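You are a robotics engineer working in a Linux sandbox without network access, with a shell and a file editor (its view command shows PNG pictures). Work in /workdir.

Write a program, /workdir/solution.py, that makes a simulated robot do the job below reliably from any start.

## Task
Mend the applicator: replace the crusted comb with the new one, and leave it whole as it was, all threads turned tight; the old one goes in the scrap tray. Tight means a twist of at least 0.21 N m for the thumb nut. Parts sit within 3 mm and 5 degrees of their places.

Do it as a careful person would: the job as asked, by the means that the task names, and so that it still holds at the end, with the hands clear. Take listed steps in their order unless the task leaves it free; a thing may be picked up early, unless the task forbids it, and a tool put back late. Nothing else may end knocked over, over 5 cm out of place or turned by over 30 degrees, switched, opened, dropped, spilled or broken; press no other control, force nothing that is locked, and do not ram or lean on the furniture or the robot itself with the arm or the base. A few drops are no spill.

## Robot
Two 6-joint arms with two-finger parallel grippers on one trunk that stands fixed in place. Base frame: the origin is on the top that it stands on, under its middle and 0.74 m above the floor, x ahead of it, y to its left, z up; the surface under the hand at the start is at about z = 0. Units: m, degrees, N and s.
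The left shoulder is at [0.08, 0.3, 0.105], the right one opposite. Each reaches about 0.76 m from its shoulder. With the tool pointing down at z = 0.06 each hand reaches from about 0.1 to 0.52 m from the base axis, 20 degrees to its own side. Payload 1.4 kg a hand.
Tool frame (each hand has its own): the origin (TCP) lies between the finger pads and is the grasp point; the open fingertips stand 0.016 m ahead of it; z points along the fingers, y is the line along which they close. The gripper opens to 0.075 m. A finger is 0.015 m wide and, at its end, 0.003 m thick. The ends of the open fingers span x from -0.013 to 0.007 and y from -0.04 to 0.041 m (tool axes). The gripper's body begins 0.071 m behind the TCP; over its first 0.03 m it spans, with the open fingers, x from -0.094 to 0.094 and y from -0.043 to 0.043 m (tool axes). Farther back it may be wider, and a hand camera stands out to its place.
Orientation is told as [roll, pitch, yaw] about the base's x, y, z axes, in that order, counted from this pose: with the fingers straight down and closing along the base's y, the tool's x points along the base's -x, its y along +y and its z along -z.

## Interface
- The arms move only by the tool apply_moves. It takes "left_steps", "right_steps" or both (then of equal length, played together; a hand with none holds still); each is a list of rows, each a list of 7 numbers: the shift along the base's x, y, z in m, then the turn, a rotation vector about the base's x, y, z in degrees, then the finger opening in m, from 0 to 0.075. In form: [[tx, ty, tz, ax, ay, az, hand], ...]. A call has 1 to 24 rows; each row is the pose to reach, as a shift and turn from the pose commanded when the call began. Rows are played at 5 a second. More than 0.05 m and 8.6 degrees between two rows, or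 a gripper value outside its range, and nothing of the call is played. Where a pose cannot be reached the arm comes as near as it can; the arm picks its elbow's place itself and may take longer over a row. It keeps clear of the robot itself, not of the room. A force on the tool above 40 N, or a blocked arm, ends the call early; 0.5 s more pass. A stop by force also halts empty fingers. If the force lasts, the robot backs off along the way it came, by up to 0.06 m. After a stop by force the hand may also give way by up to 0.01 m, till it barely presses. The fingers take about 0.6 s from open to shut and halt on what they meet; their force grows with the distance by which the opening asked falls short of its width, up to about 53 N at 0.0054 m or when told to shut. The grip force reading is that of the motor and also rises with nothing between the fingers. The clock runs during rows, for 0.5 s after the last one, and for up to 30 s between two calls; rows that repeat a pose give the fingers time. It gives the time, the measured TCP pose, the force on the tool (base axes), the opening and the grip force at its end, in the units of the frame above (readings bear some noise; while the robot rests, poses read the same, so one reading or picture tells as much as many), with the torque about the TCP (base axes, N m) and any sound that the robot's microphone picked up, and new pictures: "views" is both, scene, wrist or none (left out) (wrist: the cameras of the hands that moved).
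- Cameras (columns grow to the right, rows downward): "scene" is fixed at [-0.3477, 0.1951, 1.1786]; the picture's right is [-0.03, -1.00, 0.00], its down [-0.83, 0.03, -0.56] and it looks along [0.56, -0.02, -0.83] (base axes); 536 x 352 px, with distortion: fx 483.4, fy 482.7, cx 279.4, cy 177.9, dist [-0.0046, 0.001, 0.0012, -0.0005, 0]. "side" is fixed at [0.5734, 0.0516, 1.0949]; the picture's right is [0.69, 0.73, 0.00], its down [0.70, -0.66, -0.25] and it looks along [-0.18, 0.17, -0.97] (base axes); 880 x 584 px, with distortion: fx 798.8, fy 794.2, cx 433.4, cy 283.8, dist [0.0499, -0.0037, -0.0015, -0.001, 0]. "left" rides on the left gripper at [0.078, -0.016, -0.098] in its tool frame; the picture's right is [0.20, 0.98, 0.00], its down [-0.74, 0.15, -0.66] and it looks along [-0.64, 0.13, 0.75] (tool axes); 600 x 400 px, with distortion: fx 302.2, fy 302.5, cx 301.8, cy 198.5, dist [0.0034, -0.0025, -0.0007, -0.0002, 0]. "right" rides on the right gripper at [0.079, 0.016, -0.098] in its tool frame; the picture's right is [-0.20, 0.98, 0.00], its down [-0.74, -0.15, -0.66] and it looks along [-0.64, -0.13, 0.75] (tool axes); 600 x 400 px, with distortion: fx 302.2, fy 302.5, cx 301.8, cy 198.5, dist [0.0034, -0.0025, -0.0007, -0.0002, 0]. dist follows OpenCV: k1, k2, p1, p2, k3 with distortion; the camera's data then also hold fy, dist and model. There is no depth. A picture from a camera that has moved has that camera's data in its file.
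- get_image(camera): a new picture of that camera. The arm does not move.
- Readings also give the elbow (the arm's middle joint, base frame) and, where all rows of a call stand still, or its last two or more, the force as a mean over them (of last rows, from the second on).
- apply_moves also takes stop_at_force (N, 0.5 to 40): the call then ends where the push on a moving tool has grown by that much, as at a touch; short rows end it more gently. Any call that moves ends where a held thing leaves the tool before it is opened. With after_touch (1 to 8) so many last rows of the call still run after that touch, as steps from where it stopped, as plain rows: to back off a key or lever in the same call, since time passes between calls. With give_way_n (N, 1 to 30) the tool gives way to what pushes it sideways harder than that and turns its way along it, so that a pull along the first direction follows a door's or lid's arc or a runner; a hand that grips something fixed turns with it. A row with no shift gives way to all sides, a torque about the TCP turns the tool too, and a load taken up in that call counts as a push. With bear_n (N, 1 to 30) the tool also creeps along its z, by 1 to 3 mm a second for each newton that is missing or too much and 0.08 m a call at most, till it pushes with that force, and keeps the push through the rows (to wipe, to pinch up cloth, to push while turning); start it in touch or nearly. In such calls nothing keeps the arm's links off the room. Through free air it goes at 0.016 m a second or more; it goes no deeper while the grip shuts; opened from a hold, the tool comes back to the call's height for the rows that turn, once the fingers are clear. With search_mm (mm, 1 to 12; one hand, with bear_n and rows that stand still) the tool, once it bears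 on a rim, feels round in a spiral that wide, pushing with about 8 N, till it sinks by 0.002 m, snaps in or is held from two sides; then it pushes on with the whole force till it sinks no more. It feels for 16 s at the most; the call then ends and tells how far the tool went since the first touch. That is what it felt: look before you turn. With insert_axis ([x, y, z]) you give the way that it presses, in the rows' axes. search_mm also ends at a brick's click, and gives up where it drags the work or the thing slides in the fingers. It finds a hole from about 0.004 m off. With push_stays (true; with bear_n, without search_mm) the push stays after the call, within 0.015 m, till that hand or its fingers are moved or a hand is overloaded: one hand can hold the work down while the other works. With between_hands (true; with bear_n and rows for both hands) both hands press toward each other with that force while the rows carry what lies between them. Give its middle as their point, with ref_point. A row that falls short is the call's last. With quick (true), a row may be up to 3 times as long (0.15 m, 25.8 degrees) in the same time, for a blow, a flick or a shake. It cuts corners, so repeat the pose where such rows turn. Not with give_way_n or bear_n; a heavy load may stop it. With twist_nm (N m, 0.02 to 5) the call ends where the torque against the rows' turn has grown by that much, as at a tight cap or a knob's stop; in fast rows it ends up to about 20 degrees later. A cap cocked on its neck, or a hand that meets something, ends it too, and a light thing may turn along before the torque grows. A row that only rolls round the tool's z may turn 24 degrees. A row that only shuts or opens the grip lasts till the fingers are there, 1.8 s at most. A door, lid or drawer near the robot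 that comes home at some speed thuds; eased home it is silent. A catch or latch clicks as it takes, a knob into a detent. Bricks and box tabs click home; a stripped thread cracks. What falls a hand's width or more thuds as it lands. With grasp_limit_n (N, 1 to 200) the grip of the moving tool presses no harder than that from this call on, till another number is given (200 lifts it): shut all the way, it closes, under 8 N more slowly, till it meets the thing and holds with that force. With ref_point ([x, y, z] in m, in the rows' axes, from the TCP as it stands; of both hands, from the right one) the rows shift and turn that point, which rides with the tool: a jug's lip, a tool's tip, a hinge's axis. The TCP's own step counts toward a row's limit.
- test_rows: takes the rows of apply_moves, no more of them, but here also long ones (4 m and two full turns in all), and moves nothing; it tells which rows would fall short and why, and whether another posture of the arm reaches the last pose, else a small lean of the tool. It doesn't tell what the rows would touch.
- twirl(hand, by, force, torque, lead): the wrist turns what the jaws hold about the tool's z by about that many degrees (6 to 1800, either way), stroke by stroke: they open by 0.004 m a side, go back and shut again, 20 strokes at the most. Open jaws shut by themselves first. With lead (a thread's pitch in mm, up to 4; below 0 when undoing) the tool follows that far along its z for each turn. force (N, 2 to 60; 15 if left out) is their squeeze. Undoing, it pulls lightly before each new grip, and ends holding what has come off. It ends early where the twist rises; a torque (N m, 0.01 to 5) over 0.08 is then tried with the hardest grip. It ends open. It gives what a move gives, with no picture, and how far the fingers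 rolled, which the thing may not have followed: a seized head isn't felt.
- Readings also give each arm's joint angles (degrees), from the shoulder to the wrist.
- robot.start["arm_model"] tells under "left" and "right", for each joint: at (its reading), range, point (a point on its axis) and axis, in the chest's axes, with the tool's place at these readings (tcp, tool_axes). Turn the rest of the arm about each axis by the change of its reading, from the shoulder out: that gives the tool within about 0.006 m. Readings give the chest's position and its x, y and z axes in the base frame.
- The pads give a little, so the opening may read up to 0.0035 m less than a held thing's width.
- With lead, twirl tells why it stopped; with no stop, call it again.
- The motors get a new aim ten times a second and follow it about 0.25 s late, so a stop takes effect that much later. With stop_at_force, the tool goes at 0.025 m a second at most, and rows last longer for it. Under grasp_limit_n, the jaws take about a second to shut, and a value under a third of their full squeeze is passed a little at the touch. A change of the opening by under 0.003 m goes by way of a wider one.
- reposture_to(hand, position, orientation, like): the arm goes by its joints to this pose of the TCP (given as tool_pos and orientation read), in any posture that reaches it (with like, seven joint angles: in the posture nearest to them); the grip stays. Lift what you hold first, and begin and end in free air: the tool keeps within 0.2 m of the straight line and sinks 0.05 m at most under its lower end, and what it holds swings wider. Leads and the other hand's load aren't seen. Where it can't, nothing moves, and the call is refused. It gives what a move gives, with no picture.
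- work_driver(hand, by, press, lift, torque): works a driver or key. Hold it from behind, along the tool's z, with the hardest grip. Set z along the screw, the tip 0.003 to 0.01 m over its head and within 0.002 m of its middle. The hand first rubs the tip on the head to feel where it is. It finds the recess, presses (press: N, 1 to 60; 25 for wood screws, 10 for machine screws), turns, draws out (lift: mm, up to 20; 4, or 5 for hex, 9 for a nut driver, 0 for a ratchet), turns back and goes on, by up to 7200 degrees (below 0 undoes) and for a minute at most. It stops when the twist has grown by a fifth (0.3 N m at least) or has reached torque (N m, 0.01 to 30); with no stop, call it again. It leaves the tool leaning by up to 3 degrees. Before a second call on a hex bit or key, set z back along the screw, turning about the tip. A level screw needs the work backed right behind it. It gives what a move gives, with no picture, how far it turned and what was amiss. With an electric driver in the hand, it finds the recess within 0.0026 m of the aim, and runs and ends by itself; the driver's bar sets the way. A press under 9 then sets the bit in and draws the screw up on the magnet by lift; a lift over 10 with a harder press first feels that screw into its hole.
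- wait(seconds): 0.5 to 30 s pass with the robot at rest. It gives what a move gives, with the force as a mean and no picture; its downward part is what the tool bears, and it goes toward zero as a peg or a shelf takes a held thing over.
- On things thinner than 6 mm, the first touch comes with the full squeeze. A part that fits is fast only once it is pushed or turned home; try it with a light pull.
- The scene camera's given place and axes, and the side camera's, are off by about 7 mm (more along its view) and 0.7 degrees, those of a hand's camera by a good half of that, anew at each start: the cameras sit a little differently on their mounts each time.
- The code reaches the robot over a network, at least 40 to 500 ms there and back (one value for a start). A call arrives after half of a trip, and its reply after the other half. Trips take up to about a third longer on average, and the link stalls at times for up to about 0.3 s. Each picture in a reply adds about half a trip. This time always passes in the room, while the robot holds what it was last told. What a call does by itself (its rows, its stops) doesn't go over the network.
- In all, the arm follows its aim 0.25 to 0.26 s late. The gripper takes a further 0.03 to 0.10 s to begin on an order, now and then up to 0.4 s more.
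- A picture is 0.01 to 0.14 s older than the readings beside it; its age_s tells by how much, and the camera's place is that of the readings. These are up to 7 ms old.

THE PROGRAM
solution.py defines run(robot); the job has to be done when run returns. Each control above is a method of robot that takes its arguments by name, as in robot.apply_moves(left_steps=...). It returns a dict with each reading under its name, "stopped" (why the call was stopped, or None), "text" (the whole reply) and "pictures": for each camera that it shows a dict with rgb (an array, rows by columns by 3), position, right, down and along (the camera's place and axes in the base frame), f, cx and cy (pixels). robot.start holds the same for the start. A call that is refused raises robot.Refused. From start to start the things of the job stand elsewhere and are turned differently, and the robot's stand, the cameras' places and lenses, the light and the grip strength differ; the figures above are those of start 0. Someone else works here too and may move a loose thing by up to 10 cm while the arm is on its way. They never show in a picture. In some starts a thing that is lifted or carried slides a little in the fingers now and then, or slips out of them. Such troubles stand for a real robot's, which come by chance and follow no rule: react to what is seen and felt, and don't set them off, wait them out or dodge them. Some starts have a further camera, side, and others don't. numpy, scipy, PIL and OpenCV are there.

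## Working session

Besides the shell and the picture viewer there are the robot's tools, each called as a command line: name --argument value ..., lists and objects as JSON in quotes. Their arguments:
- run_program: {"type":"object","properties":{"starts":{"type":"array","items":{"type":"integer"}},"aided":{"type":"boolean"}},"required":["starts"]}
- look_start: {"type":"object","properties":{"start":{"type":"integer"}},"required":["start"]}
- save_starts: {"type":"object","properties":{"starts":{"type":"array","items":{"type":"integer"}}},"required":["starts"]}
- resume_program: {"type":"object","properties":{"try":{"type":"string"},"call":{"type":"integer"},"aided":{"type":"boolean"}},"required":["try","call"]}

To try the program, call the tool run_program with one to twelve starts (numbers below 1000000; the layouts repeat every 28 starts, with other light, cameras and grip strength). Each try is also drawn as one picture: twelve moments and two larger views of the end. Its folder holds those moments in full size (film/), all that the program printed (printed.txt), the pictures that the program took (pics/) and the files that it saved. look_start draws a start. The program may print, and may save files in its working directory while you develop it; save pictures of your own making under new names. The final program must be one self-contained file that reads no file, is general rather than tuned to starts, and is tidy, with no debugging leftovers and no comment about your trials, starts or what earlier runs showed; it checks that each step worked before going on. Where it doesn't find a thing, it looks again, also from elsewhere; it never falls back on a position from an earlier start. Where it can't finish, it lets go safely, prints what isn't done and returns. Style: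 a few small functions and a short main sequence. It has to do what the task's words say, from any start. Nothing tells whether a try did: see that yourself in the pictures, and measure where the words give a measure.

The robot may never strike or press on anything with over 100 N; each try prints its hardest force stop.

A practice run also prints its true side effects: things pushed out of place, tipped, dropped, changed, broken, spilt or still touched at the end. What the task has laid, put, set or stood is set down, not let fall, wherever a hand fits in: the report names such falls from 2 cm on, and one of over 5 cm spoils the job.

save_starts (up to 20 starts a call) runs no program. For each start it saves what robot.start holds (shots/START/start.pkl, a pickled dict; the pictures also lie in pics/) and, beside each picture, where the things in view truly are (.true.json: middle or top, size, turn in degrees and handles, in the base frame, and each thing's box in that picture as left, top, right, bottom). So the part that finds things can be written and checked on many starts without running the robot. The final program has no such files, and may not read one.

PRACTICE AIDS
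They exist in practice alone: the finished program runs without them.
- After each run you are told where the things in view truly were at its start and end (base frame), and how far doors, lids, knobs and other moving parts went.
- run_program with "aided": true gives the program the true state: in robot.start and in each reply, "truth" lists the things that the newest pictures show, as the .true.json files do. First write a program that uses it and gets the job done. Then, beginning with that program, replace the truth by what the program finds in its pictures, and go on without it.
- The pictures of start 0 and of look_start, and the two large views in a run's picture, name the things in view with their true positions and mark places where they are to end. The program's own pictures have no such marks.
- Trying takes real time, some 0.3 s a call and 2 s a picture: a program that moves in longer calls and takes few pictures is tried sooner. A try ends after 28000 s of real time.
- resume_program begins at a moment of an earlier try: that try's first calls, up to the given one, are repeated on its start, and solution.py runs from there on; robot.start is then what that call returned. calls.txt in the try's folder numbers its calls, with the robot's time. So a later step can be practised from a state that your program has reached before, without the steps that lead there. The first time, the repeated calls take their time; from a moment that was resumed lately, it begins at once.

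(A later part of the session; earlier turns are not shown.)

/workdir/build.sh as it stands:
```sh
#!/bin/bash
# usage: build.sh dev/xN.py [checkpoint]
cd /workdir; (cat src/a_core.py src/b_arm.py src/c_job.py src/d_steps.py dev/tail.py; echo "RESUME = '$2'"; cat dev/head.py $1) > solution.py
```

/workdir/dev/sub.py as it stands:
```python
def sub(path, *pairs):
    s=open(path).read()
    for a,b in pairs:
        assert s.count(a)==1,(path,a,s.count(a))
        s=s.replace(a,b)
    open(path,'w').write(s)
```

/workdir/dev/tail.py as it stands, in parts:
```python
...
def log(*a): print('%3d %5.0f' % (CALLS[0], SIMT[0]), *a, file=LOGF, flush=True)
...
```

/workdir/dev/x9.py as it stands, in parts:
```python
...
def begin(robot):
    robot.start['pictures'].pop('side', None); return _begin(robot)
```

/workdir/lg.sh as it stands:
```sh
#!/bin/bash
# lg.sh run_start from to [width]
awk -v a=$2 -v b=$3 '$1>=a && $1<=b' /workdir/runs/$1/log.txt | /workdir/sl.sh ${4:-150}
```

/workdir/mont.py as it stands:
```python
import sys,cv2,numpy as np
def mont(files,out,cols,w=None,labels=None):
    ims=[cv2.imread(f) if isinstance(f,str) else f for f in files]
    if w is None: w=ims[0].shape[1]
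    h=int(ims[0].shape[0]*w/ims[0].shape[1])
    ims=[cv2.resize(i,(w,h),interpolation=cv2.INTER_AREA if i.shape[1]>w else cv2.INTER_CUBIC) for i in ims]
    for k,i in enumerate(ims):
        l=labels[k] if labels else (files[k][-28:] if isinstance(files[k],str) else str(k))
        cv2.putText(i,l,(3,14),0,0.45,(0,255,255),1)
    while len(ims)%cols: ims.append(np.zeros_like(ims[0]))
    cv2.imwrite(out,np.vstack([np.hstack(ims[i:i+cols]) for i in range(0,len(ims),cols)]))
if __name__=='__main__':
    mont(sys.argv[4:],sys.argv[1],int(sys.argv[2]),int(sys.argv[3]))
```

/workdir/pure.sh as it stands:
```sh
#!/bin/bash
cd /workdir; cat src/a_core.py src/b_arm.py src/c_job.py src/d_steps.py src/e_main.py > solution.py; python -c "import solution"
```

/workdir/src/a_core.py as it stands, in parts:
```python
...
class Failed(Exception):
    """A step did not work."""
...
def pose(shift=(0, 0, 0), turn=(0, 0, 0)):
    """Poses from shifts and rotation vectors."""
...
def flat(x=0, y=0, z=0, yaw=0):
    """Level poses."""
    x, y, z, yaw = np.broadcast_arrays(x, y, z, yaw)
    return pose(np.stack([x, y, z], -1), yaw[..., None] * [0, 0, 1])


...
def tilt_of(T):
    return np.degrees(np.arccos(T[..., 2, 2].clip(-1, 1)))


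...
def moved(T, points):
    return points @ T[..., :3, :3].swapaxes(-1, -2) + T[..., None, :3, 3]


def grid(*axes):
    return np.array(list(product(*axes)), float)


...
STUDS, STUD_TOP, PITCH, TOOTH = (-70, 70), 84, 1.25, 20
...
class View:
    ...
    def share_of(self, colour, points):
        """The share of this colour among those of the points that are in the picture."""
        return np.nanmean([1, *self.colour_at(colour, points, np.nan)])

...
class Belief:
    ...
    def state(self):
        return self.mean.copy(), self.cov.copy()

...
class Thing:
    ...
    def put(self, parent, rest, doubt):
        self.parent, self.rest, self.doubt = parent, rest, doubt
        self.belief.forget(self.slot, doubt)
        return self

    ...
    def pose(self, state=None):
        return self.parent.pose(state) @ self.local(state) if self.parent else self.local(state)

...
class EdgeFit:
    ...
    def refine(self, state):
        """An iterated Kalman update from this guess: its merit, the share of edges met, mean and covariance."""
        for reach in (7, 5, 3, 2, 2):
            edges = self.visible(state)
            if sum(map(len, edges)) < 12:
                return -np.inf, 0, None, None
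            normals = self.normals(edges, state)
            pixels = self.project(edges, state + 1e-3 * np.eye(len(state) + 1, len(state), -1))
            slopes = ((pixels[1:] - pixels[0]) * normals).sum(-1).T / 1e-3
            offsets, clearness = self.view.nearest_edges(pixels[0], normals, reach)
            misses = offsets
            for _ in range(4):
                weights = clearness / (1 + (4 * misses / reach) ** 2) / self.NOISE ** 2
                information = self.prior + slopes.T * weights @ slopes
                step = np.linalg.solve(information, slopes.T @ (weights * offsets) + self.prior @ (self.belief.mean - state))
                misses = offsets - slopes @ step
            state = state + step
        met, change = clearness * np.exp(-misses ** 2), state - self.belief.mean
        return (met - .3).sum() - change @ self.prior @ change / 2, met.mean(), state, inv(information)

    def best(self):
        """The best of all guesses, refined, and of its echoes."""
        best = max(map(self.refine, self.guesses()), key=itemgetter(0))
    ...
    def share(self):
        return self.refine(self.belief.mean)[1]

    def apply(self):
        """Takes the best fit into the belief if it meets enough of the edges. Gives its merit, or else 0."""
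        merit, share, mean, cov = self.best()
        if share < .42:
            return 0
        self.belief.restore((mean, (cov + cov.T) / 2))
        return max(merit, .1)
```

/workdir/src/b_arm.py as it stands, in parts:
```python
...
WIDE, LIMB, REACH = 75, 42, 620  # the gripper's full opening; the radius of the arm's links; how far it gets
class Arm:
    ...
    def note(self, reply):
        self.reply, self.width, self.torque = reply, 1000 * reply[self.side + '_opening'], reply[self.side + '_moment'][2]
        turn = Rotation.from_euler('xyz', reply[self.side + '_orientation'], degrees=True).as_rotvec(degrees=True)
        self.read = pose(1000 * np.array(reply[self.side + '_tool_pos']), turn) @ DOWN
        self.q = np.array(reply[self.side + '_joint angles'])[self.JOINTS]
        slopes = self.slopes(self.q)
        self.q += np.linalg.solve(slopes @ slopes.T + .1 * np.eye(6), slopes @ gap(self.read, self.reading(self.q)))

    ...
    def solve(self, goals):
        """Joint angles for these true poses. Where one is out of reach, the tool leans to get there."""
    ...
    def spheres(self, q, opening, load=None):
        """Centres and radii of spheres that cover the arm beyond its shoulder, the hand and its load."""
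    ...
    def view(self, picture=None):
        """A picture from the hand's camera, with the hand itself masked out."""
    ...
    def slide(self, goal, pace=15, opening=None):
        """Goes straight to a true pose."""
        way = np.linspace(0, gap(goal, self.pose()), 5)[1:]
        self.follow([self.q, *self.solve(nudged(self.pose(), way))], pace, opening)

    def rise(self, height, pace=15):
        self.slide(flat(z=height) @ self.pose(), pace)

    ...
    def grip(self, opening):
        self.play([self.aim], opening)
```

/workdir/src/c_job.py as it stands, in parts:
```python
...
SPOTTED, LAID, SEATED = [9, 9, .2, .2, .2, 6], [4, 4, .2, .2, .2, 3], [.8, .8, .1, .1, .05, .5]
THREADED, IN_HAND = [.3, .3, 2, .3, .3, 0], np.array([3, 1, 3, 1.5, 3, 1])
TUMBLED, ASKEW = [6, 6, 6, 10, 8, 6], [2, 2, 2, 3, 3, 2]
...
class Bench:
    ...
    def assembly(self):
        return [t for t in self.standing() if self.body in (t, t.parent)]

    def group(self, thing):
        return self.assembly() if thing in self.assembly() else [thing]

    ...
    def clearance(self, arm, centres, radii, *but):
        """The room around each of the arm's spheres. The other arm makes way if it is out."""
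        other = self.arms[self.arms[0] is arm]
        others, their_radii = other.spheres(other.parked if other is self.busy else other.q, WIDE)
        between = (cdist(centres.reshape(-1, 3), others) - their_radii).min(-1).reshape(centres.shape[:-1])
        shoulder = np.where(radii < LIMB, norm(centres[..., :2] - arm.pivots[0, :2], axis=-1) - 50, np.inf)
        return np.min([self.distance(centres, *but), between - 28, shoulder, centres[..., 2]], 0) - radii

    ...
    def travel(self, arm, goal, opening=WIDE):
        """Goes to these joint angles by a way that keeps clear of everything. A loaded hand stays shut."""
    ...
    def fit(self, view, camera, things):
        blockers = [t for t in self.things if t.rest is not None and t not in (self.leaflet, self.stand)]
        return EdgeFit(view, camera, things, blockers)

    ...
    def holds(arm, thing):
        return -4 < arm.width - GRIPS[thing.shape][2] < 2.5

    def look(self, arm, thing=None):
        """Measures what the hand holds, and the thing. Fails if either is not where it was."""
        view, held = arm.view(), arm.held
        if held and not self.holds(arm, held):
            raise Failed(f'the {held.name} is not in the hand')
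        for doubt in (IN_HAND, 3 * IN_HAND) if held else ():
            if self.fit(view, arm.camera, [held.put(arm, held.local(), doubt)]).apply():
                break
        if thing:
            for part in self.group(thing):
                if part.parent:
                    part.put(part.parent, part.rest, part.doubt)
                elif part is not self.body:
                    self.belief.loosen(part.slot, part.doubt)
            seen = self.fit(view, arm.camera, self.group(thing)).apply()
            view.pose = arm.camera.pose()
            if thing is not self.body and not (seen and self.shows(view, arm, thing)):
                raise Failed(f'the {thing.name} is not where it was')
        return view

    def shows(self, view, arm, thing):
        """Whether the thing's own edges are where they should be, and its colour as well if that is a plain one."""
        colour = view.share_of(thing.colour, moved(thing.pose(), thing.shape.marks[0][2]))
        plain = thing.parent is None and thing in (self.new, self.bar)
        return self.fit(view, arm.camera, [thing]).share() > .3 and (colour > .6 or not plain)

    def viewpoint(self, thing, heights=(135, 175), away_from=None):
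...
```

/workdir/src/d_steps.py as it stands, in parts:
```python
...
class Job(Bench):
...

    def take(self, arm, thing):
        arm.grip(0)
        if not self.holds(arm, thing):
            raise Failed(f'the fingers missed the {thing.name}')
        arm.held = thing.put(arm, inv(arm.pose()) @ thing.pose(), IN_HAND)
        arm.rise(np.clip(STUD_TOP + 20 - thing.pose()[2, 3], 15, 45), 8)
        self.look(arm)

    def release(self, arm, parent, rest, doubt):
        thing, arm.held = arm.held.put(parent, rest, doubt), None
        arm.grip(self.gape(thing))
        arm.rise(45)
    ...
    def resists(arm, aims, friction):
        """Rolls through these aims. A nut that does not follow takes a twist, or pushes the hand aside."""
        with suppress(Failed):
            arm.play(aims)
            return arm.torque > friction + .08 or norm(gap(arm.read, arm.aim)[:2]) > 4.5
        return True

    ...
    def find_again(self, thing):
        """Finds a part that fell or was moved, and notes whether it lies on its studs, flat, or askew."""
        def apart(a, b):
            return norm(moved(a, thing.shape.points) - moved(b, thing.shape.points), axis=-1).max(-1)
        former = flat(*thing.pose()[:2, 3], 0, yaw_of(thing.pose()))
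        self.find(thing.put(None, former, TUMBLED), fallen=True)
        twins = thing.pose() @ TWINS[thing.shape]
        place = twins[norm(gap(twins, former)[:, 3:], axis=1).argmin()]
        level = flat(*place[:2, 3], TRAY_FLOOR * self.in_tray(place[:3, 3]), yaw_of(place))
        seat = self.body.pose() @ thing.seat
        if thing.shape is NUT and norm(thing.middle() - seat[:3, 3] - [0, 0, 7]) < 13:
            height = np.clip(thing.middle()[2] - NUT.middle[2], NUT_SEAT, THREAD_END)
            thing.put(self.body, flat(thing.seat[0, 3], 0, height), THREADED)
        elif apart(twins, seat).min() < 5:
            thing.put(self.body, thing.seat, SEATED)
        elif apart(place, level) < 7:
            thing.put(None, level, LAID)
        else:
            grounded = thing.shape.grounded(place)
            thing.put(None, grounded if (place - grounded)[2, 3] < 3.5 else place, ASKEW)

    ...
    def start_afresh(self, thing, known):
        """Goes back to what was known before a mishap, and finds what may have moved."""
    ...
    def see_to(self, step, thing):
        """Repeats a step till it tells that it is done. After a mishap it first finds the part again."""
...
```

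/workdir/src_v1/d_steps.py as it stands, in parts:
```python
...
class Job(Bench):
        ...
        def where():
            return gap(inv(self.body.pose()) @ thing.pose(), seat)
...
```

```bash
cd /workdir && cat dev/tail.py dev/head.py dev/x2.py dev/x7.py dev/sub.py dev/c3.py; cat l2.sh; ls dev; ls runs | tail -30
```

```text
# ================================================================ development hooks
import pickle, time, os
np.set_printoptions(suppress=True, linewidth=200, precision=1)
LOGF = open('log.txt', 'w'); CALLS = [0]; PICS = [0]; LASTTRUTH = [None]; BENCH = [None]; T0 = time.time(); SIMT = [0]
def log(*a): print('%3d %5.0f' % (CALLS[0], SIMT[0]), *a, file=LOGF, flush=True)
class Spy:
    def __init__(s, robot): s.r = robot; s.start = robot.start; s.Refused = robot.Refused
    def __getstate__(s): return {}
    def apply_moves(s, **k): CALLS[0] += 1; r = s.r.apply_moves(**k); SIMT[0] = r['t']; return r
    def test_rows(s, **k):
        CALLS[0] += 1; r = s.r.test_rows(**k)
        if 'short' in r['text']: log('   TEST', r['text'][27:150])
        return r
    def wait(s, **k): CALLS[0] += 1; return s.r.wait(**k)
    def get_image(s, **k):
        CALLS[0] += 1; r = s.r.get_image(**k); LASTTRUTH[0] = r.get('truth'); return r
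def wrap(cls, name):
    def deco(f):
        old = getattr(cls, name); setattr(cls, name, lambda *a, **k: f(old, *a, **k))
    return deco
@wrap(View, '__init__')
def _(old, s, p): old(s, p); s.picture = p; s.call = CALLS[0]
View.__getstate__ = lambda s: (s.picture, s.pose, s.open)
def _set(s, st): s.__init__(st[0]); s.pose, s.open = st[1:]
View.__setstate__ = _set
@wrap(Arm, 'play')
def _(old, s, aims, *a, **k):
    import sys
    err = None
    try: old(s, aims, *a, **k)
    except Failed as e: err = e
    r = s.reply; h = s.side
    f = sys._getframe(2); names = []
    while f and len(names) < 3:
        if f.f_code.co_name not in ('follow', '_', '<lambda>'): names.append(f.f_code.co_name)
        f = f.f_back
    log(h[0], '<'.join(names), len(aims), 'at', s.pose()[:3, 3], 'err', gap(s.read, aims[-1]), 'F', r[h + '_force'], 'Mz', r[h + '_moment'][2], 'w %.1f' % s.width, r[h + '_finger_force'], 'j', s.q[3:], k or '', r['stopped'] or '',
        {k: v for k, v in r.items() if not k.startswith(('left_', 'right_', 'left joints', 'right joints', 'chest', 't', 'pictures', 'stopped'))} or '')
    if any(w in r['text'] for w in ('sound', 'heard', 'crack', 'thud', 'microphone')): log('SOUND', [x for x in r['text'].split('\n') if any(w in x for w in ('sound', 'heard', 'crack', 'thud', 'microphone'))])
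    if err: raise err
@wrap(EdgeFit, 'best')
def _(old, s):
    t = time.process_time(); before = s.belief.mean.copy(); r = old(s); v = s.view
    state = r[2] if r[2] is not None else before
    th = s.things[0]; arm = s.camera.parent
    if th.doubt is TUMBLED: return r
    d = gap(inv(arm.pose(state)) @ th.pose(state), inv(arm.pose(before)) @ th.pose(before))
    edges = s.visible(state); n = sum(map(len, edges))
    log('   fit', th.name, len(s.things), 'n', n, 'merit %.0f share %.2f' % r[:2], 'change', d, 'local', gap(th.local(state) @ (DOWN if th.parent else pose()), pose()) if th.name != 'fingers' else state[s.camera.slot], 'off', state[arm.offsets], '%.1fs' % (time.process_time() - t))
    if not hasattr(v, 'im'): v.im = cv2.resize(v.picture['rgb'][..., ::-1], None, fx=2, fy=2, interpolation=cv2.INTER_CUBIC)
    if n:
        for u in s.project(edges, state): cv2.circle(v.im, tuple(np.round(((u + .5) * 2 - .5) * 16).astype(int).tolist()), 14, (0, 255, 255) if r[1] > .42 else (255, 0, 255), -1, cv2.LINE_AA, 4)
    cv2.imwrite('fit%03d.jpg' % v.call, v.im)
    return r
def traced(cls, *names):
    for name in names:
        def f(old, s, *a, name=name, **k):
            log('>', name, *[x.name for x in a if isinstance(x, Thing)]); t = time.process_time()
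            try: return old(s, *a, **k)
            except Failed as e: log('!! FAILED', name, e); raise
        if hasattr(cls, name): wrap(cls, name)(f)
traced(Bench, 'find', 'recognise')
traced(Job, 'reach_for', 'take', 'unscrew', 'set_down', 'lower_on_studs', 'screw_down', 'free_hand', 'plan', 'take_off', 'scrap', 'put_on', 'find_again')
def shown(cls, name, f):
    def g(old, s, *a, **k): r = old(s, *a, **k); log('   ' + name.upper(), f(s, r, *a)); return r
    wrap(cls, name)(g)
shown(Job, 'twist', lambda s, r, *a: round(r, 2))
shown(EdgeFit, 'share', lambda s, r: (s.things[0].name, round(r, 2)))
shown(View, 'share_of', lambda s, r, c, p: (c, len(p), round(r, 2)))
shown(Bench, 'spot', lambda s, r, t, v, *a: (t.name, len(v), round(r[0], 2), r[1] is not None and gap(r[1], pose())))
shown(Job, 'find_again', lambda s, r, t: (t.name, t.middle(), 'tilt', tilt_of(t.pose()).round(), t.doubt[2], [(u['centre'], u['tilt']) for u in LASTTRUTH[0] or () if u['name'][-3:] == t.name[-3:]]))
@wrap(Bench, 'look')
def _(old, s, arm, thing=None):
    try: return old(s, arm, thing)
    finally:
        t = arm.held or thing
        if DATA and hasattr(arm, 'last'):
            p = dict(arm.last.picture); p['rgb'] = cv2.imencode('.png', p['rgb'])[1]
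            pickle.dump(dict(picture=p, open=np.packbits(arm.last.open), camera=arm.camera.pose(), tool=arm.pose(), read=arm.read, q=arm.q, width=arm.width, truth=LASTTRUTH[0], held=arm.held and arm.held.name, thing=thing and thing.name,
                things={u.name: (u.pose(), getattr(u.parent, 'name', u.parent and 'arm')) for u in s.things if u.rest is not None}), open('data%03d.pkl' % CALLS[0], 'wb'))
        if LASTTRUTH[0] and hasattr(s, 'A'):
            mine = inv(s.body.pose()) @ t.pose(); out = []
            for u in LASTTRUTH[0]:
                if u['name'][-3:] == t.name[-3:] and (u['name'] == t.name or t.shape is NUT):
                    T = inv(s.A) @ flat(*(1000 * np.array(u['centre'])), u['yaw']) @ flat(0, 6 * (t.shape is COMB), -500 * u['size'][2]); out.append((norm((T - mine)[:3, 3]), T, u['tilt']))
            if out:
                _, T, tilt = min(out, key=lambda o: o[0]); log('   TRUTH', t.name, T[:3, 3], yaw_of(T).round(), tilt, 'mine', mine[:3, 3], yaw_of(mine).round(1))
DATA = False
@wrap(Arm, 'view')
def _(old, s, *a): s.last = old(s, *a); return s.last
def checkpoint(job, k):
    views, job.views = job.views, job.views[:5]
    pickle.dump(job.__dict__, open('ck%02d_call%03d.pkl' % (k, CALLS[0]), 'wb')); job.views = views

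import sys, types
_m = types.ModuleType('sol'); sys.modules['sol'] = _m
for _c in (Arm, Belief, Thing, View, Shape, Spy): _c.__module__ = 'sol'; setattr(_m, _c.__name__, _c)
def named(n): return globals()[n]
named.__module__ = 'sol'; _m.named = named
_names = {id(globals()[n]): n for n in 'BODY FITTING COMB BAR NUT TRAY LEAFLET'.split()}
Shape.__reduce_ex__ = lambda s, p: (named, (_names[id(s)],)) if id(s) in _names else object.__reduce_ex__(s, p)
def begin(robot):
    spy = Spy(robot)
    if RESUME:
        job = Job.__new__(Job); job.__dict__ = pickle.load(open(RESUME, 'rb')); job.robot = spy
        for a in job.arms: a.robot = spy
        CALLS[0] = int(RESUME[-7:-4]); return job, int(RESUME[-14:-12])
    job = Job(spy)
    for u in robot.start.get('truth', ()):
        if u['name'] == 'clamp bar': job.A = flat(*(1000 * np.array(u['centre'][:2])), 0, u['yaw'])
    return job, 0
def _fix(t, st):
    t.__dict__ = st
    for d in (SPOTTED, LAID, SEATED, THREADED, TUMBLED, ASKEW):
        if isinstance(t.doubt, list) and t.doubt == d: t.doubt = d
Thing.__setstate__ = _fix
def run(robot):
    import traceback
    try: main(*begin(robot))
    except Exception as e: log(traceback.format_exc()); print('FAIL', repr(e)[:150])
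def steps(job):
    return [(job.take_off, t) for t in (*job.nuts, job.bar)] + [(job.scrap, job.old)] + [(job.put_on, t) for t in (job.new, job.bar, *job.nuts[::-1])]
def main(job, first):
    if not first: job.survey(); job.see_to(job.lay_ready, job.new)
    for k, step in enumerate(steps(job), 1):
        if k >= first: checkpoint(job, k); log('=== STEP', k); job.see_to(*step)
    job.travel(job.busy, job.busy.parked)
def steps(job):
    return [(job.take_off, t) for t in (*job.nuts, job.bar)] + [(job.scrap, job.old)] + [(job.put_on, t) for t in (job.new, job.bar, *job.nuts[::-1])]
def main(job, first):
    if not first: job.survey(); job.see_to(job.lay_ready, job.new)
    for k, step in enumerate(steps(job), 1):
        if k >= first: checkpoint(job, k); log('=== STEP', k); job.see_to(*step)
    job.travel(job.busy, job.busy.parked)
DROPPED = set(); STEP = [0]; LUCK = np.random.default_rng(); _ck = checkpoint
def checkpoint(job, k): STEP[0] = k; _ck(job, k)
@wrap(Arm, 'play')
def _(old, s, aims, *a, **k):
    if s.held and len(aims) >= 7 and norm(gap(aims[0], aims[-1])[:2]) > 30 and STEP[0] not in DROPPED:
        DROPPED.add(STEP[0])
        if LUCK.random() < .5:
            n = LUCK.integers(1, len(aims) - 1); log('INJECTED DROP', s.held.name, n, len(aims))
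            old(s, [*aims[:n + 2], aims[n + 1], aims[n + 1]], [0] * n + [s.width + 12] * 3 + [0]); raise Failed('dropped')
    return old(s, aims, *a, **k)
def sub(path, *pairs):
    s=open(path).read()
    for a,b in pairs:
        assert s.count(a)==1,(path,a,s.count(a))
        s=s.replace(a,b)
    open(path,'w').write(s)
import sys,glob,os
os.makedirs('tmp/x',exist_ok=True);src=open('solution.py').read();ck=os.path.abspath(glob.glob(sys.argv[1])[0]);os.chdir('tmp/x');exec(src)
job=Job.__new__(Job);job.__dict__=pickle.load(open(ck,'rb'))
exec(sys.stdin.read())
#!/bin/bash
/workdir/lg.sh $1 $2 $3 400 | grep -v "fingers 1\|^[0-9]* [0-9]* >\|settle\|FAILED take_off\|FAILED put_on\|FAILED scrap\| TEST \|SHARE ('" | sed 's/np.float..//g; s/array//g' | cut -d' ' -f1,3- | cut -c1-${4:-140}
a1.py
a2.py
a3.py
a4.py
a5.py
a6.py
a7.py
a8.py
b0.py
b1.py
b2.py
base0.py
c0.py
c1.py
c2.py
c3.py
drops.py
e1.py
e2.py
e3.py
exp0.py
f0.py
f1.py
f2.py
fake.py
fake2.py
fakes.sh
g1.py
head.py
map.py
sub.py
sum.py
tail.py
tq.py
vis0.py
x1.py
x10.py
x2.py
x3.py
x4.py
x5.py
x6.py
x7.py
x8.py
x9.py
021_start24
021_start3
021_start4
021_start8
021_start9
022_start41
022_start43
023_start0
024_start23
024_start25
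024_start27
024_start29
024_start31
024_start32
024_start34
024_start43
025_start100
025_start101
025_start102
025_start103
025_start104
025_start105
025_start106
025_start107
025_start108
025_start109
025_start110
025_start111
026_start108
027_start108
```

```bash
cd /workdir && ./l2.sh 025_start104 1 2000 170 | grep -n -i -E "fail|find|mishap|drop|slip|askew" | head -60; ls runs/025_start104 | head -60
```

```text
22: 4 > find scrap tray
28: 10 > find applicator
34: 15 > find new comb
148:113 !! FAILED set_down stopped in row 1 (left hand): the held thing left the tool; the commanded pose is now the measured one
158:125 FIND_AGAIN ('second nut' ([289.  181.  88.6]) 'tilt' (76.0) 2 [])
167:137 !! FAILED take the fingers missed the second nut
177:150 FIND_AGAIN ('second nut' ([270.5 178.1 85.5]) 'tilt' (0.0) 2 [])
181:153 !! FAILED reach_for the second nut is not where it was
182:153 !! FAILED unscrew the second nut is not where it was
192:167 FIND_AGAIN ('second nut' ([271.2 178.2 85.8]) 'tilt' (0.0) 2 [])
196:170 !! FAILED reach_for the second nut is not where it was
197:170 !! FAILED unscrew the second nut is not where it was
207:183 FIND_AGAIN ('second nut' ([270.9 177.6 85.9]) 'tilt' (0.0) 2 [])
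211:185 !! FAILED reach_for the second nut is not where it was
212:185 !! FAILED unscrew the second nut is not where it was
222:199 FIND_AGAIN ('second nut' ([271.1 176.9 85.4]) 'tilt' (0.0) 2 [])
226:201 !! FAILED reach_for the second nut is not where it was
227:201 !! FAILED unscrew the second nut is not where it was
237:214 FIND_AGAIN ('second nut' ([271.2 176.6 85.8]) 'tilt' (0.0) 2 [])
241:216 !! FAILED reach_for the second nut is not where it was
242:216 !! FAILED unscrew the second nut is not where it was
252:230 FIND_AGAIN ('second nut' ([271.1 178.1 86.5]) 'tilt' (0.0) 2 [])
256:233 !! FAILED reach_for the second nut is not where it was
257:233 !! FAILED unscrew the second nut is not where it was
267:247 FIND_AGAIN ('second nut' ([271.1 178.  86.2]) 'tilt' (0.0) 2 [])
271:250 !! FAILED reach_for the second nut is not where it was
272:250 !! FAILED unscrew the second nut is not where it was
282:262 FIND_AGAIN ('second nut' ([271.9 178.6 83.5]) 'tilt' (0.0) 2 [])
286:264 !! FAILED reach_for the second nut is not where it was
287:264 !! FAILED unscrew the second nut is not where it was
297:277 FIND_AGAIN ('second nut' ([270.7 177.7 86.4]) 'tilt' (0.0) 2 [])
301:279 !! FAILED reach_for the second nut is not where it was
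302:279 !! FAILED unscrew the second nut is not where it was
312:292 FIND_AGAIN ('second nut' ([270.5 177.2 85.7]) 'tilt' (0.0) 2 [])
316:294 !! FAILED reach_for the second nut is not where it was
317:294 !! FAILED unscrew the second nut is not where it was
327:308 FIND_AGAIN ('second nut' ([270.3 178.3 85.6]) 'tilt' (0.0) 2 [])
331:311 !! FAILED reach_for the second nut is not where it was
332:311 !! FAILED unscrew the second nut is not where it was
342:324 FIND_AGAIN ('second nut' ([271.  176.8 85.7]) 'tilt' (0.0) 2 [])
346:326 !! FAILED reach_for the second nut is not where it was
347:326 !! FAILED unscrew the second nut is not where it was
calls.txt
ck01_call015.pkl
ck02_call065.pkl
film
film.png
fit000.jpg
fit002.jpg
fit007.jpg
fit010.jpg
fit013.jpg
fit017.jpg
fit020.jpg
fit022.jpg
fit059.jpg
fit061.jpg
fit065.jpg
fit068.jpg
fit072.jpg
fit075.jpg
fit112.jpg
fit118.jpg
fit121.jpg
fit125.jpg
fit129.jpg
fit132.jpg
fit135.jpg
fit142.jpg
fit146.jpg
fit150.jpg
fit153.jpg
fit159.jpg
fit163.jpg
fit167.jpg
fit170.jpg
fit176.jpg
fit179.jpg
fit183.jpg
fit185.jpg
fit191.jpg
fit194.jpg
fit199.jpg
fit201.jpg
fit207.jpg
fit211.jpg
fit214.jpg
fit216.jpg
fit222.jpg
fit226.jpg
fit230.jpg
fit233.jpg
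fit239.jpg
fit243.jpg
fit247.jpg
fit250.jpg
fit256.jpg
fit259.jpg
fit262.jpg
fit264.jpg
fit269.jpg
fit273.jpg
```

```bash
cd /workdir && ./l2.sh 025_start104 108 156 230; python mont.py tmp/m.png 3 600 runs/025_start104/fit{121,125,129,132,135,146,150,153}.jpg
```

```text
108 l stroke<unscrew 10 at [270.8 177.8 101.4] err [0.2 -0.3 1.3 0.4 0. -0.7] F [0.6 -0.5 2.4] Mz -0.08 w 28.9 43.3 
109 l slide<rise<unscrew 4 at [271. 178.1 112.9] err [0.2 0.3 -2.6 0.3 0.1 0.2] F [-0.5 0.3 -0.9] Mz 0.01 w 28.9 43.4 
110 l grip<take 1 at [271.5 178. 113.2] err [0.7 0.2 -2.3 0.3 0.2 0.2] F [-1.2 -0.5 -0.8] Mz -0.02 w 29.2 55.7 
111 l slide<rise<take 2 at [273.3 177. 126.2] err [1.7 -1. -2. -0. -0.1 0.] F [-1.8 0.7 -1.3] Mz 0.03 w 30.2 0.1 
112 fit second nut 1 n 73 share 0.13 change [0. 0.2 -0.2 0.1 0.2 0.] local [-1. 1.4 22.5 -3.3 0.9 179.5]
112 fit second nut 1 n 85 share 0.24 change [0.4 -3.8 11.1 -1.9 -1.8 -0.1] local [-0.6 -2.6 33.8 -6.5 4.1 179.3]
113 l travel<set_down 12 at [273.5 176.9 126.5] err [126.8 75.7 58.8 0.1 0.5 62.5] F [-0.4 0.3 0.1] Mz -0.04 w 0.1 42.1 stopped in row 1 (left hand): the held thing left the tool; the commanded pose is now the measured one 
113 !! FAILED set_down stopped in row 1 (left hand): the held thing left the tool; the commanded pose is now the measured one
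114 l gripree_hand 1 at [273.5 177. 126.5] err [0. 0.1 0. 0. 0. 0.] F [-0.3 -0.1 -0.5] Mz -0.02 w 9.9 0.0 
115 l slide<riseree_hand 2 at [274.7 177. 134.4] err [1.2 0.1 -0.6 -0.1 -0.2 0.1] F [-0.7 -0.1 -0.4] Mz -0.01 w 9.9 0.1 
117 l travel<recognise 3 at [243.5 193.6 136.2] err [2.7 -1.7 1.2 -0.3 -0.4 -0.1] F [1.7 -0.6 0.5] Mz 0.06 w 75.0 0.1 
118 SPOT ('second nut' 1 (0.84) ([278.3 175.2 69.6 -0.1 0.6 17.8]))
120 l travel<recognise 2 at [247.4 193.6 135.9] err [1.8 -0.4 0.9 -0.1 -0.2 -0.4] F [-0.1 1.1 -0.9] Mz -0.07 w 75.0 0.1 
121 fit applicator 4 n 507 share 0.76 change [5.5 2.2 5. -0.2 1.8 0.1] local [271.1 247.7 -0. -0. -0.1 -89.9]
124 l travel<recognise 31 at [214.4 212.3 134.1] err [1.6 -0.4 -0.9 -0.3 -0. 0.4] F [3.7 -0.6 3.0] Mz -0.03 w 75.0 0.0 
125 fit applicator 4 n 216 share 0.74 change [-1.8 -0. 0.2 -0.1 -0.4 -0.1] local [270.9 247.9 -0. -0.1 -0.1 -89.8]
125 SPOT ('second nut' 2 (0.86) ([282.8 177.5 72.8 8.6 1.5 -167.6]))
125 FIND_AGAIN ('second nut' ([289.  181.  88.6]) 'tilt' (76.0) 2 [])
128 l travel<reach_for 19 at [293. 181.8 147.3] err [-1.7 0.8 0.4 0.3 -0.1 -0.3] F [-4.0 1.1 -3.0] Mz -0.06 w 38.2 0.2 
129 fit second nut 1 n 151 share 0.48 change [-13.3 -0.1 -6.5 0.7 -5.3 -1.1] local [287.2 181. 89.5 -55.5 53.9 -73.]
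129 SHARE_OF ('brass' 19 (0.05))
132 fit second nut 1 n 138 share 0.54 change [-1.7 -0.4 -1.8 -0.8 -0.4 1.4] local [289. 180.9 90.5 -54.2 54.7 -74.2]
132 SHARE_OF ('brass' 19 (0.05))
135 fit second nut 1 n 132 share 0.58 change [1.5 -0.4 -1. -0.1 -1.7 0.1] local [288. 180.5 91.4 -52.8 53.6 -74.9]
135 SHARE_OF ('brass' 19 (0.05))
137 l grip<take 1 at [302. 180.6 103.3] err [1.1 -0. -0.5 0.3 0.6 -0.1] F [1.4 0.1 0.1] Mz -0.03 w 0.0 43.2 
137 !! FAILED take the fingers missed the second nut
138 l gripree_hand 1 at [301.9 180.8 103.1] err [1. 0.2 -0.7 0.3 0.6 -0.1] F [1.0 0.3 -0.1] Mz 0.0 w 10.2 0.0 
139 l slide<riseree_hand 4 at [303.8 180.3 132.] err [2. -0.4 -2.9 0.3 0.3 -0.] F [-0.4 0.1 -0.5] Mz 0.05 w 10.2 0.1 
141 l travel<recognise 8 at [220. 214.7 132.9] err [0.4 -1.7 -2.1 0.2 0.5 -0.4] F [2.5 0.1 1.4] Mz -0.06 w 74.8 0.1 
142 SPOT ('second nut' 1 (0.87) ([280.  178.9 72.1 4.2 3.3 -104.9]))
145 l travel<recognise 29 at [215.7 213.3 105.9] err [1.7 -1.9 1. -0.7 -0.4 -0.1] F [2.3 -1.4 2.4] Mz -0.02 w 74.8 0.1 
146 fit applicator 4 n 179 share 0.74 change [-2.9 -0.8 4.1 0.1 -0.2 0.1] local [270.7 247.7 -0. 0. -0.1 -89.9]
149 l travel<recognise 34 at [215.8 213.2 135.4] err [1.8 -2. 0.4 0.3 -0.4 -0.4] F [2.4 0.4 1.5] Mz -0.05 w 74.8 0.1 
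150 fit applicator 4 n 567 share 0.65 change [3.1 -0. 1.9 -0.3 1.6 -0.1] local [270.8 248. -0. -0. -0.1 -90.1]
150 SPOT ('second nut' 2 (0.87) ([279.6 178.8 77.  -2.4 2.6 82.9]))
150 FIND_AGAIN ('second nut' ([270.5 178.1 85.5]) 'tilt' (0.0) 2 [])
152 l travel<reach_for 28 at [270.1 179.8 145.7] err [-0.3 1.6 -1.4 -0. -0. 0.2] F [0.8 -0.7 1.9] Mz 0.06 w 38.6 0.0 
153 fit applicator 5 n 467 share 0.45 change [-3.5 -0.4 0.7 0.7 -1.2 0.4] local [270.7 248. -0. -0.1 -0.1 -90.2]
153 SHARE_OF ('brass' 19 (0.48))
153 !! FAILED reach_for the second nut is not where it was
153 !! FAILED unscrew the second nut is not where it was
154 l gripree_hand 1 at [270.2 180.8 146.] err [-0.3 1.4 -1.6 -0. -0.2 0.2] F [2.5 -2.4 2.6] Mz 0.05 w 47.8 0.1 
155 l slide<riseree_hand 1 at [270.7 181.8 145.6] err [0.5 0.9 -1.4 0. 0.1 0.1] F [-1.5 0.0 -1.4] Mz 0.09 w 47.8 0.2 
```

View /workdir/tmp/m.png

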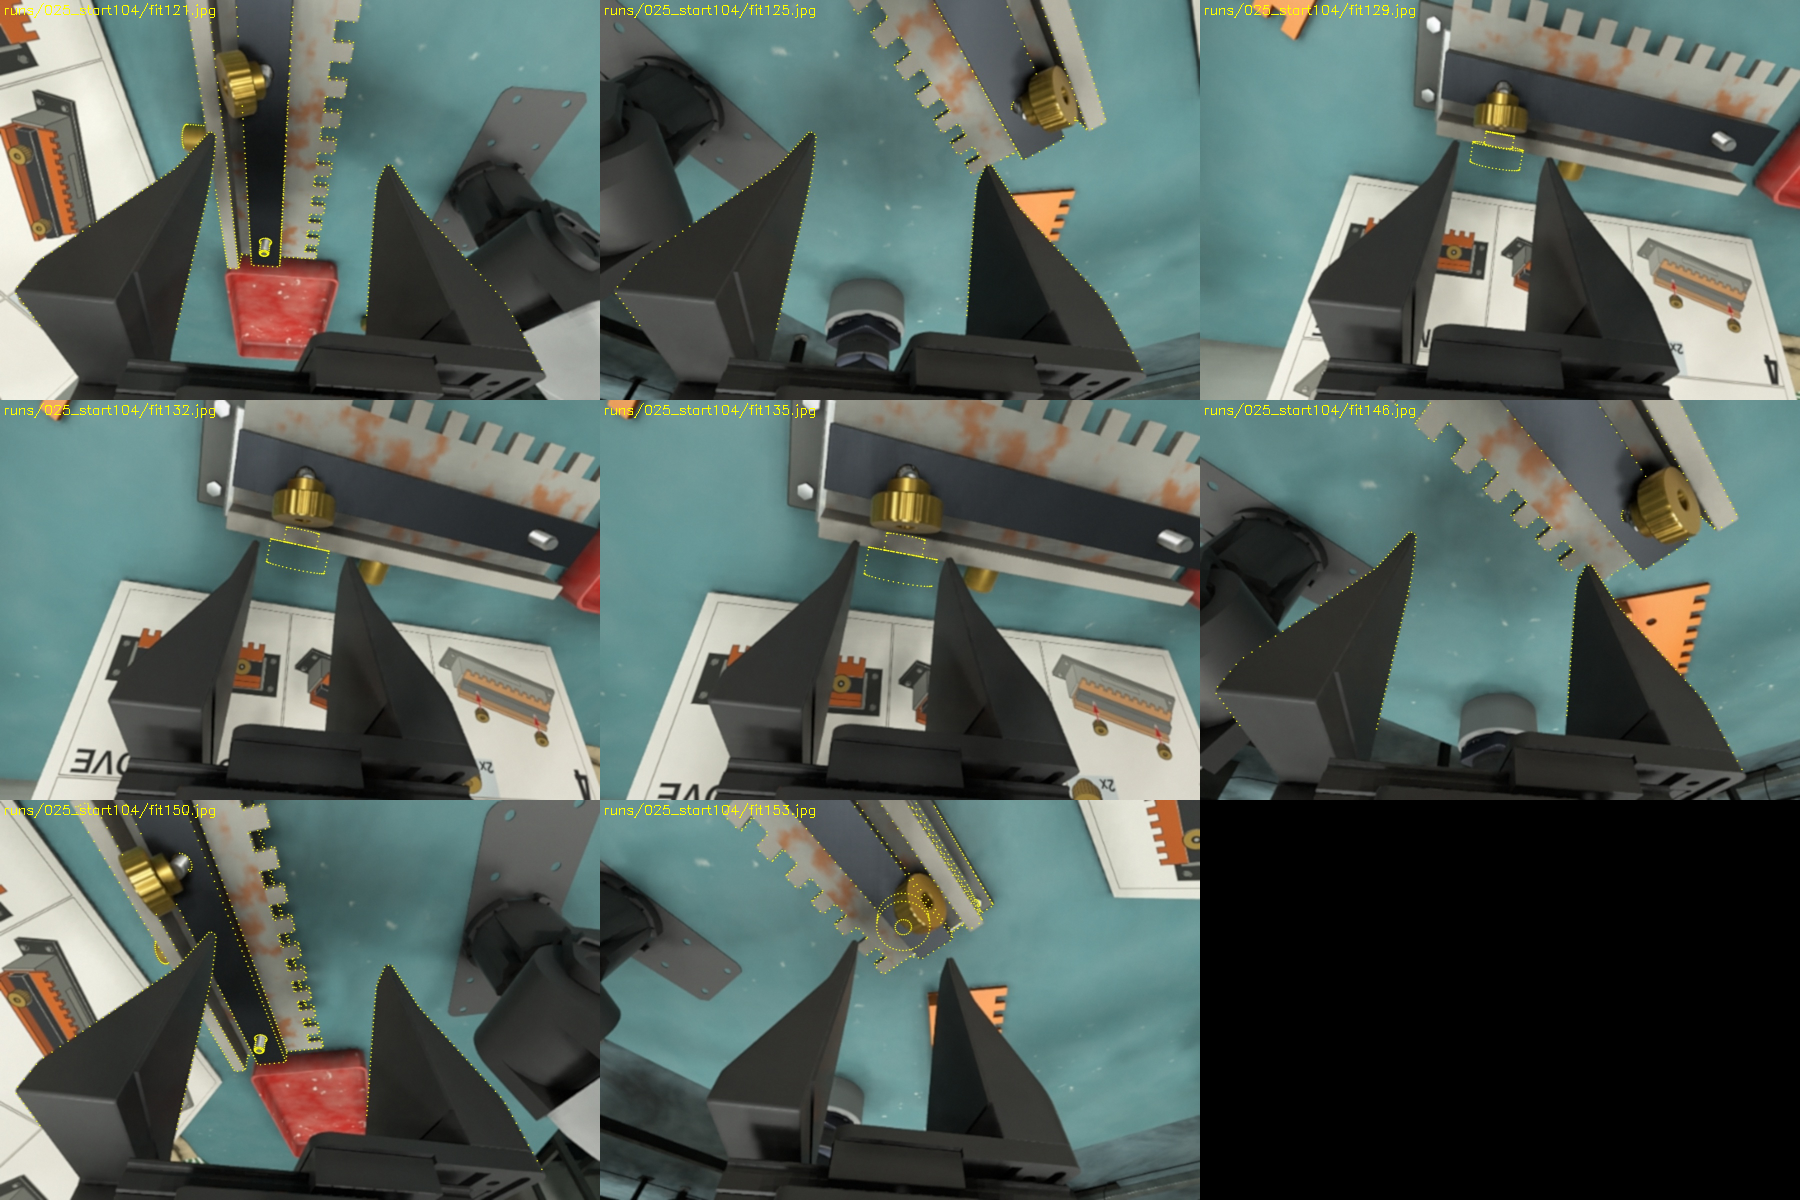

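```bash
cd /workdir && cp -r src src_v3 && python - <<'E'
exec(open('dev/sub.py').read())
sub('src/a_core.py',
("""        met, change = clearness * np.exp(-misses ** 2), state - self.belief.mean
        return (met - .3).sum() - change @ self.prior @ change / 2, met.mean(), state, inv(information)
""",
"""        met, change = clearness * np.exp(-misses ** 2), state - self.belief.mean
        as_seen = self.view.pose @ inv(self.camera.pose(state))
        likeness = sum(self.view.likeness(thing, as_seen @ thing.pose(state)) for thing in self.things if thing.colour)
        return (met - .3).sum() + 30 * likeness - change @ self.prior @ change / 2, met.mean(), state, inv(information)
"""))
sub('src/c_job.py',
("""        if thing:
            for part in self.group(thing):
""","""        if thing:
            if thing.doubt is ASKEW:
                self.fit(view, arm.camera, self.assembly()).apply()
            for part in self.group(thing):
"""),
('''        """Whether the thing's own edges are where they should be, and its colour as well if that is a plain one."""
        colour = view.share_of(thing.colour, moved(thing.pose(), thing.shape.marks[0][2]))
        plain = thing.parent is None and thing in (self.new, self.bar)
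        return self.fit(view, arm.camera, [thing]).share() > .3 and (colour > .6 or not plain)
''','''        """Whether the thing's own edges are where they should be, and its colour as well if it lies loose."""
        colour = 1 if thing.parent else view.share_of(thing.colour, moved(thing.pose(), thing.shape.marks[0][2]))
        return self.fit(view, arm.camera, [thing]).share() > .3 and colour > (.5 if thing in (self.new, self.bar) else .3)
'''),
("""        shoulder = np.where(radii < LIMB, norm(centres[..., :2] - arm.pivots[0, :2], axis=-1) - 50, np.inf)
""","""        shoulder = norm(centres[..., :2] - arm.pivots[0, :2], axis=-1) - np.select([radii < 2, radii < LIMB], [90, 50], -np.inf)
"""))
sub('src/d_steps.py',
("""    def take(self, arm, thing):
        arm.grip(0)
        if not self.holds(arm, thing):
            raise Failed(f'the fingers missed the {thing.name}')
        arm.held = thing.put(arm, inv(arm.pose()) @ thing.pose(), IN_HAND)
        arm.rise(np.clip(STUD_TOP + 20 - thing.pose()[2, 3], 15, 45), 8)
""",'''    def take(self, arm, thing):
        """Grips the part and lifts it: straight up, or at a slant if it lies loose with little room above."""
        arm.grip(0)
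        if not self.holds(arm, thing):
            raise Failed(f'the fingers missed the {thing.name}')
        aside, height = (0, -20, 20) if tilt_of(thing.pose()) < 5 > thing.pose()[2, 3] else [0], STUD_TOP + 20 - thing.pose()[2, 3]
        lifts = pose(grid(aside, aside, [height.clip(15, 45)])) @ arm.pose()
        arm.held = thing.put(arm, inv(arm.pose()) @ thing.pose(), IN_HAND)
        room = self.clearance(arm, *arm.spheres(arm.solve(lifts), arm.width, thing)).min(-1)
        arm.slide(lifts[room.clip(None, 12).argmax()], 8)
'''),
("""            thing.put(self.body, flat(thing.seat[0, 3], 0, height), THREADED)
        elif apart(twins, seat).min() < 5:
""","""            with suppress(Failed):
                return self.look(self.busy, thing.put(self.body, flat(thing.seat[0, 3], 0, height), THREADED))
        if apart(twins, seat).min() < 5:
"""))
E
grep -h "SHARE_OF ('brass" runs/02[45]*/log.txt | sed 's/.*float..(\(.*\)))/\1/' | sort -n | uniq -c | head -40 | tr '\n' ';'
```

```text
      3 0.05;      1 0.39;      1 0.4;      1 0.44;      4 0.45;      2 0.46;      3 0.48;      1 0.58;      1 0.94;      1 0.95;      5 0.96;      7 0.97;      6 0.98;      5 0.99;    451 1.0;
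```

```bash
cd /workdir && python - <<'E'
exec(open('dev/sub.py').read())
sub('src/d_steps.py',
("""        aside, height = (0, -20, 20) if tilt_of(thing.pose()) < 5 > thing.pose()[2, 3] else [0], STUD_TOP + 20 - thing.pose()[2, 3]
        lifts = pose(grid(aside, aside, [height.clip(15, 45)])) @ arm.pose()
""","""        aside = (0, -20, 20) if thing.doubt in (SPOTTED, LAID) else [0]
        lifts = pose(grid(aside, aside, [np.clip(STUD_TOP + 20 - thing.pose()[2, 3], 15, 45)])) @ arm.pose()
"""))
E
cat > dev/x11.py <<'E'
def steps(job):
    return [(job.take_off, t) for t in (*job.nuts, job.bar)] + [(job.scrap, job.old)] + [(job.put_on, t) for t in (job.new, job.bar, *job.nuts[::-1])]
def run(robot):
    import traceback
    try:
        job, first = begin(robot)
        for a in job.arms: a.note(robot.start); a.aim = a.read; a.opening = min(a.width, 75)
        step, thing = steps(job)[first - 1]
        job.start_afresh(thing, job.belief.state())
        for k, step in enumerate(steps(job), 1):
            if k >= first: log('=== STEP', k); job.see_to(*step)
        job.travel(job.busy, job.busy.parked)
    except Exception as e: log(traceback.format_exc()); print('FAIL', repr(e)[:150])
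E
./build.sh dev/x11.py /workdir/runs/025_start104/ck02_call065.pkl; sed -n 112,119p runs/025_start104/calls.txt | cut -c1-150
```

```text
112 233.8 s get_image
113 236.0 s apply_moves
114 237.1 s apply_moves
115 238.3 s apply_moves
116 238.6 s test_rows
117 239.9 s apply_moves
118 240.2 s get_image
119 241.2 s test_rows
```

resume_program --try "025_start104" --call 115

```text
start 104: the program ran to its end; ended at 866 s after 404 calls; force stops 0; side effects: none; picture: runs/028_start104/film.png
truly, at the start (base frame, m): new comb middle [0.197, -0.042, 0.011], turned 59.0 degrees; clamp bar middle [0.27, 0.25, 0.066], turned -90.0 degrees; thumb nut middle [0.27, 0.32, 0.081], turned -90.0 degrees; thumb nut middle [0.27, 0.18, 0.081], turned -90.0 degrees; crusted comb middle [0.264, 0.25, 0.066], turned -90.0 degrees; comb scrap top [0.255, 0.57, 0.004], turned -90.0 degrees; applicator leaflet middle [0.484, 0.273, 0.133], turned -88.0 degrees; duct tape middle [0.62, -0.25, 0.024], turned -90.0 degrees; scrap tray middle [0.255, 0.57, 0.015], turned -90.0 degrees
truly, at the end (base frame, m): new comb middle [0.265, 0.249, 0.066], turned -90.0 degrees; clamp bar middle [0.271, 0.249, 0.066], turned -90.0 degrees; thumb nut middle [0.27, 0.32, 0.081], turned 42.0 degrees; thumb nut middle [0.27, 0.18, 0.081], turned -85.0 degrees; crusted comb middle [0.263, 0.572, 0.015], turned -90.0 degrees; comb scrap top [0.255, 0.57, 0.004], turned -90.0 degrees; duct tape middle [0.62, -0.25, 0.024], turned -90.0 degrees; scrap tray middle [0.255, 0.57, 0.015], turned -90.0 degrees; applicator leaflet middle [0.484, 0.273, 0.133], turned -88.0 degrees
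```

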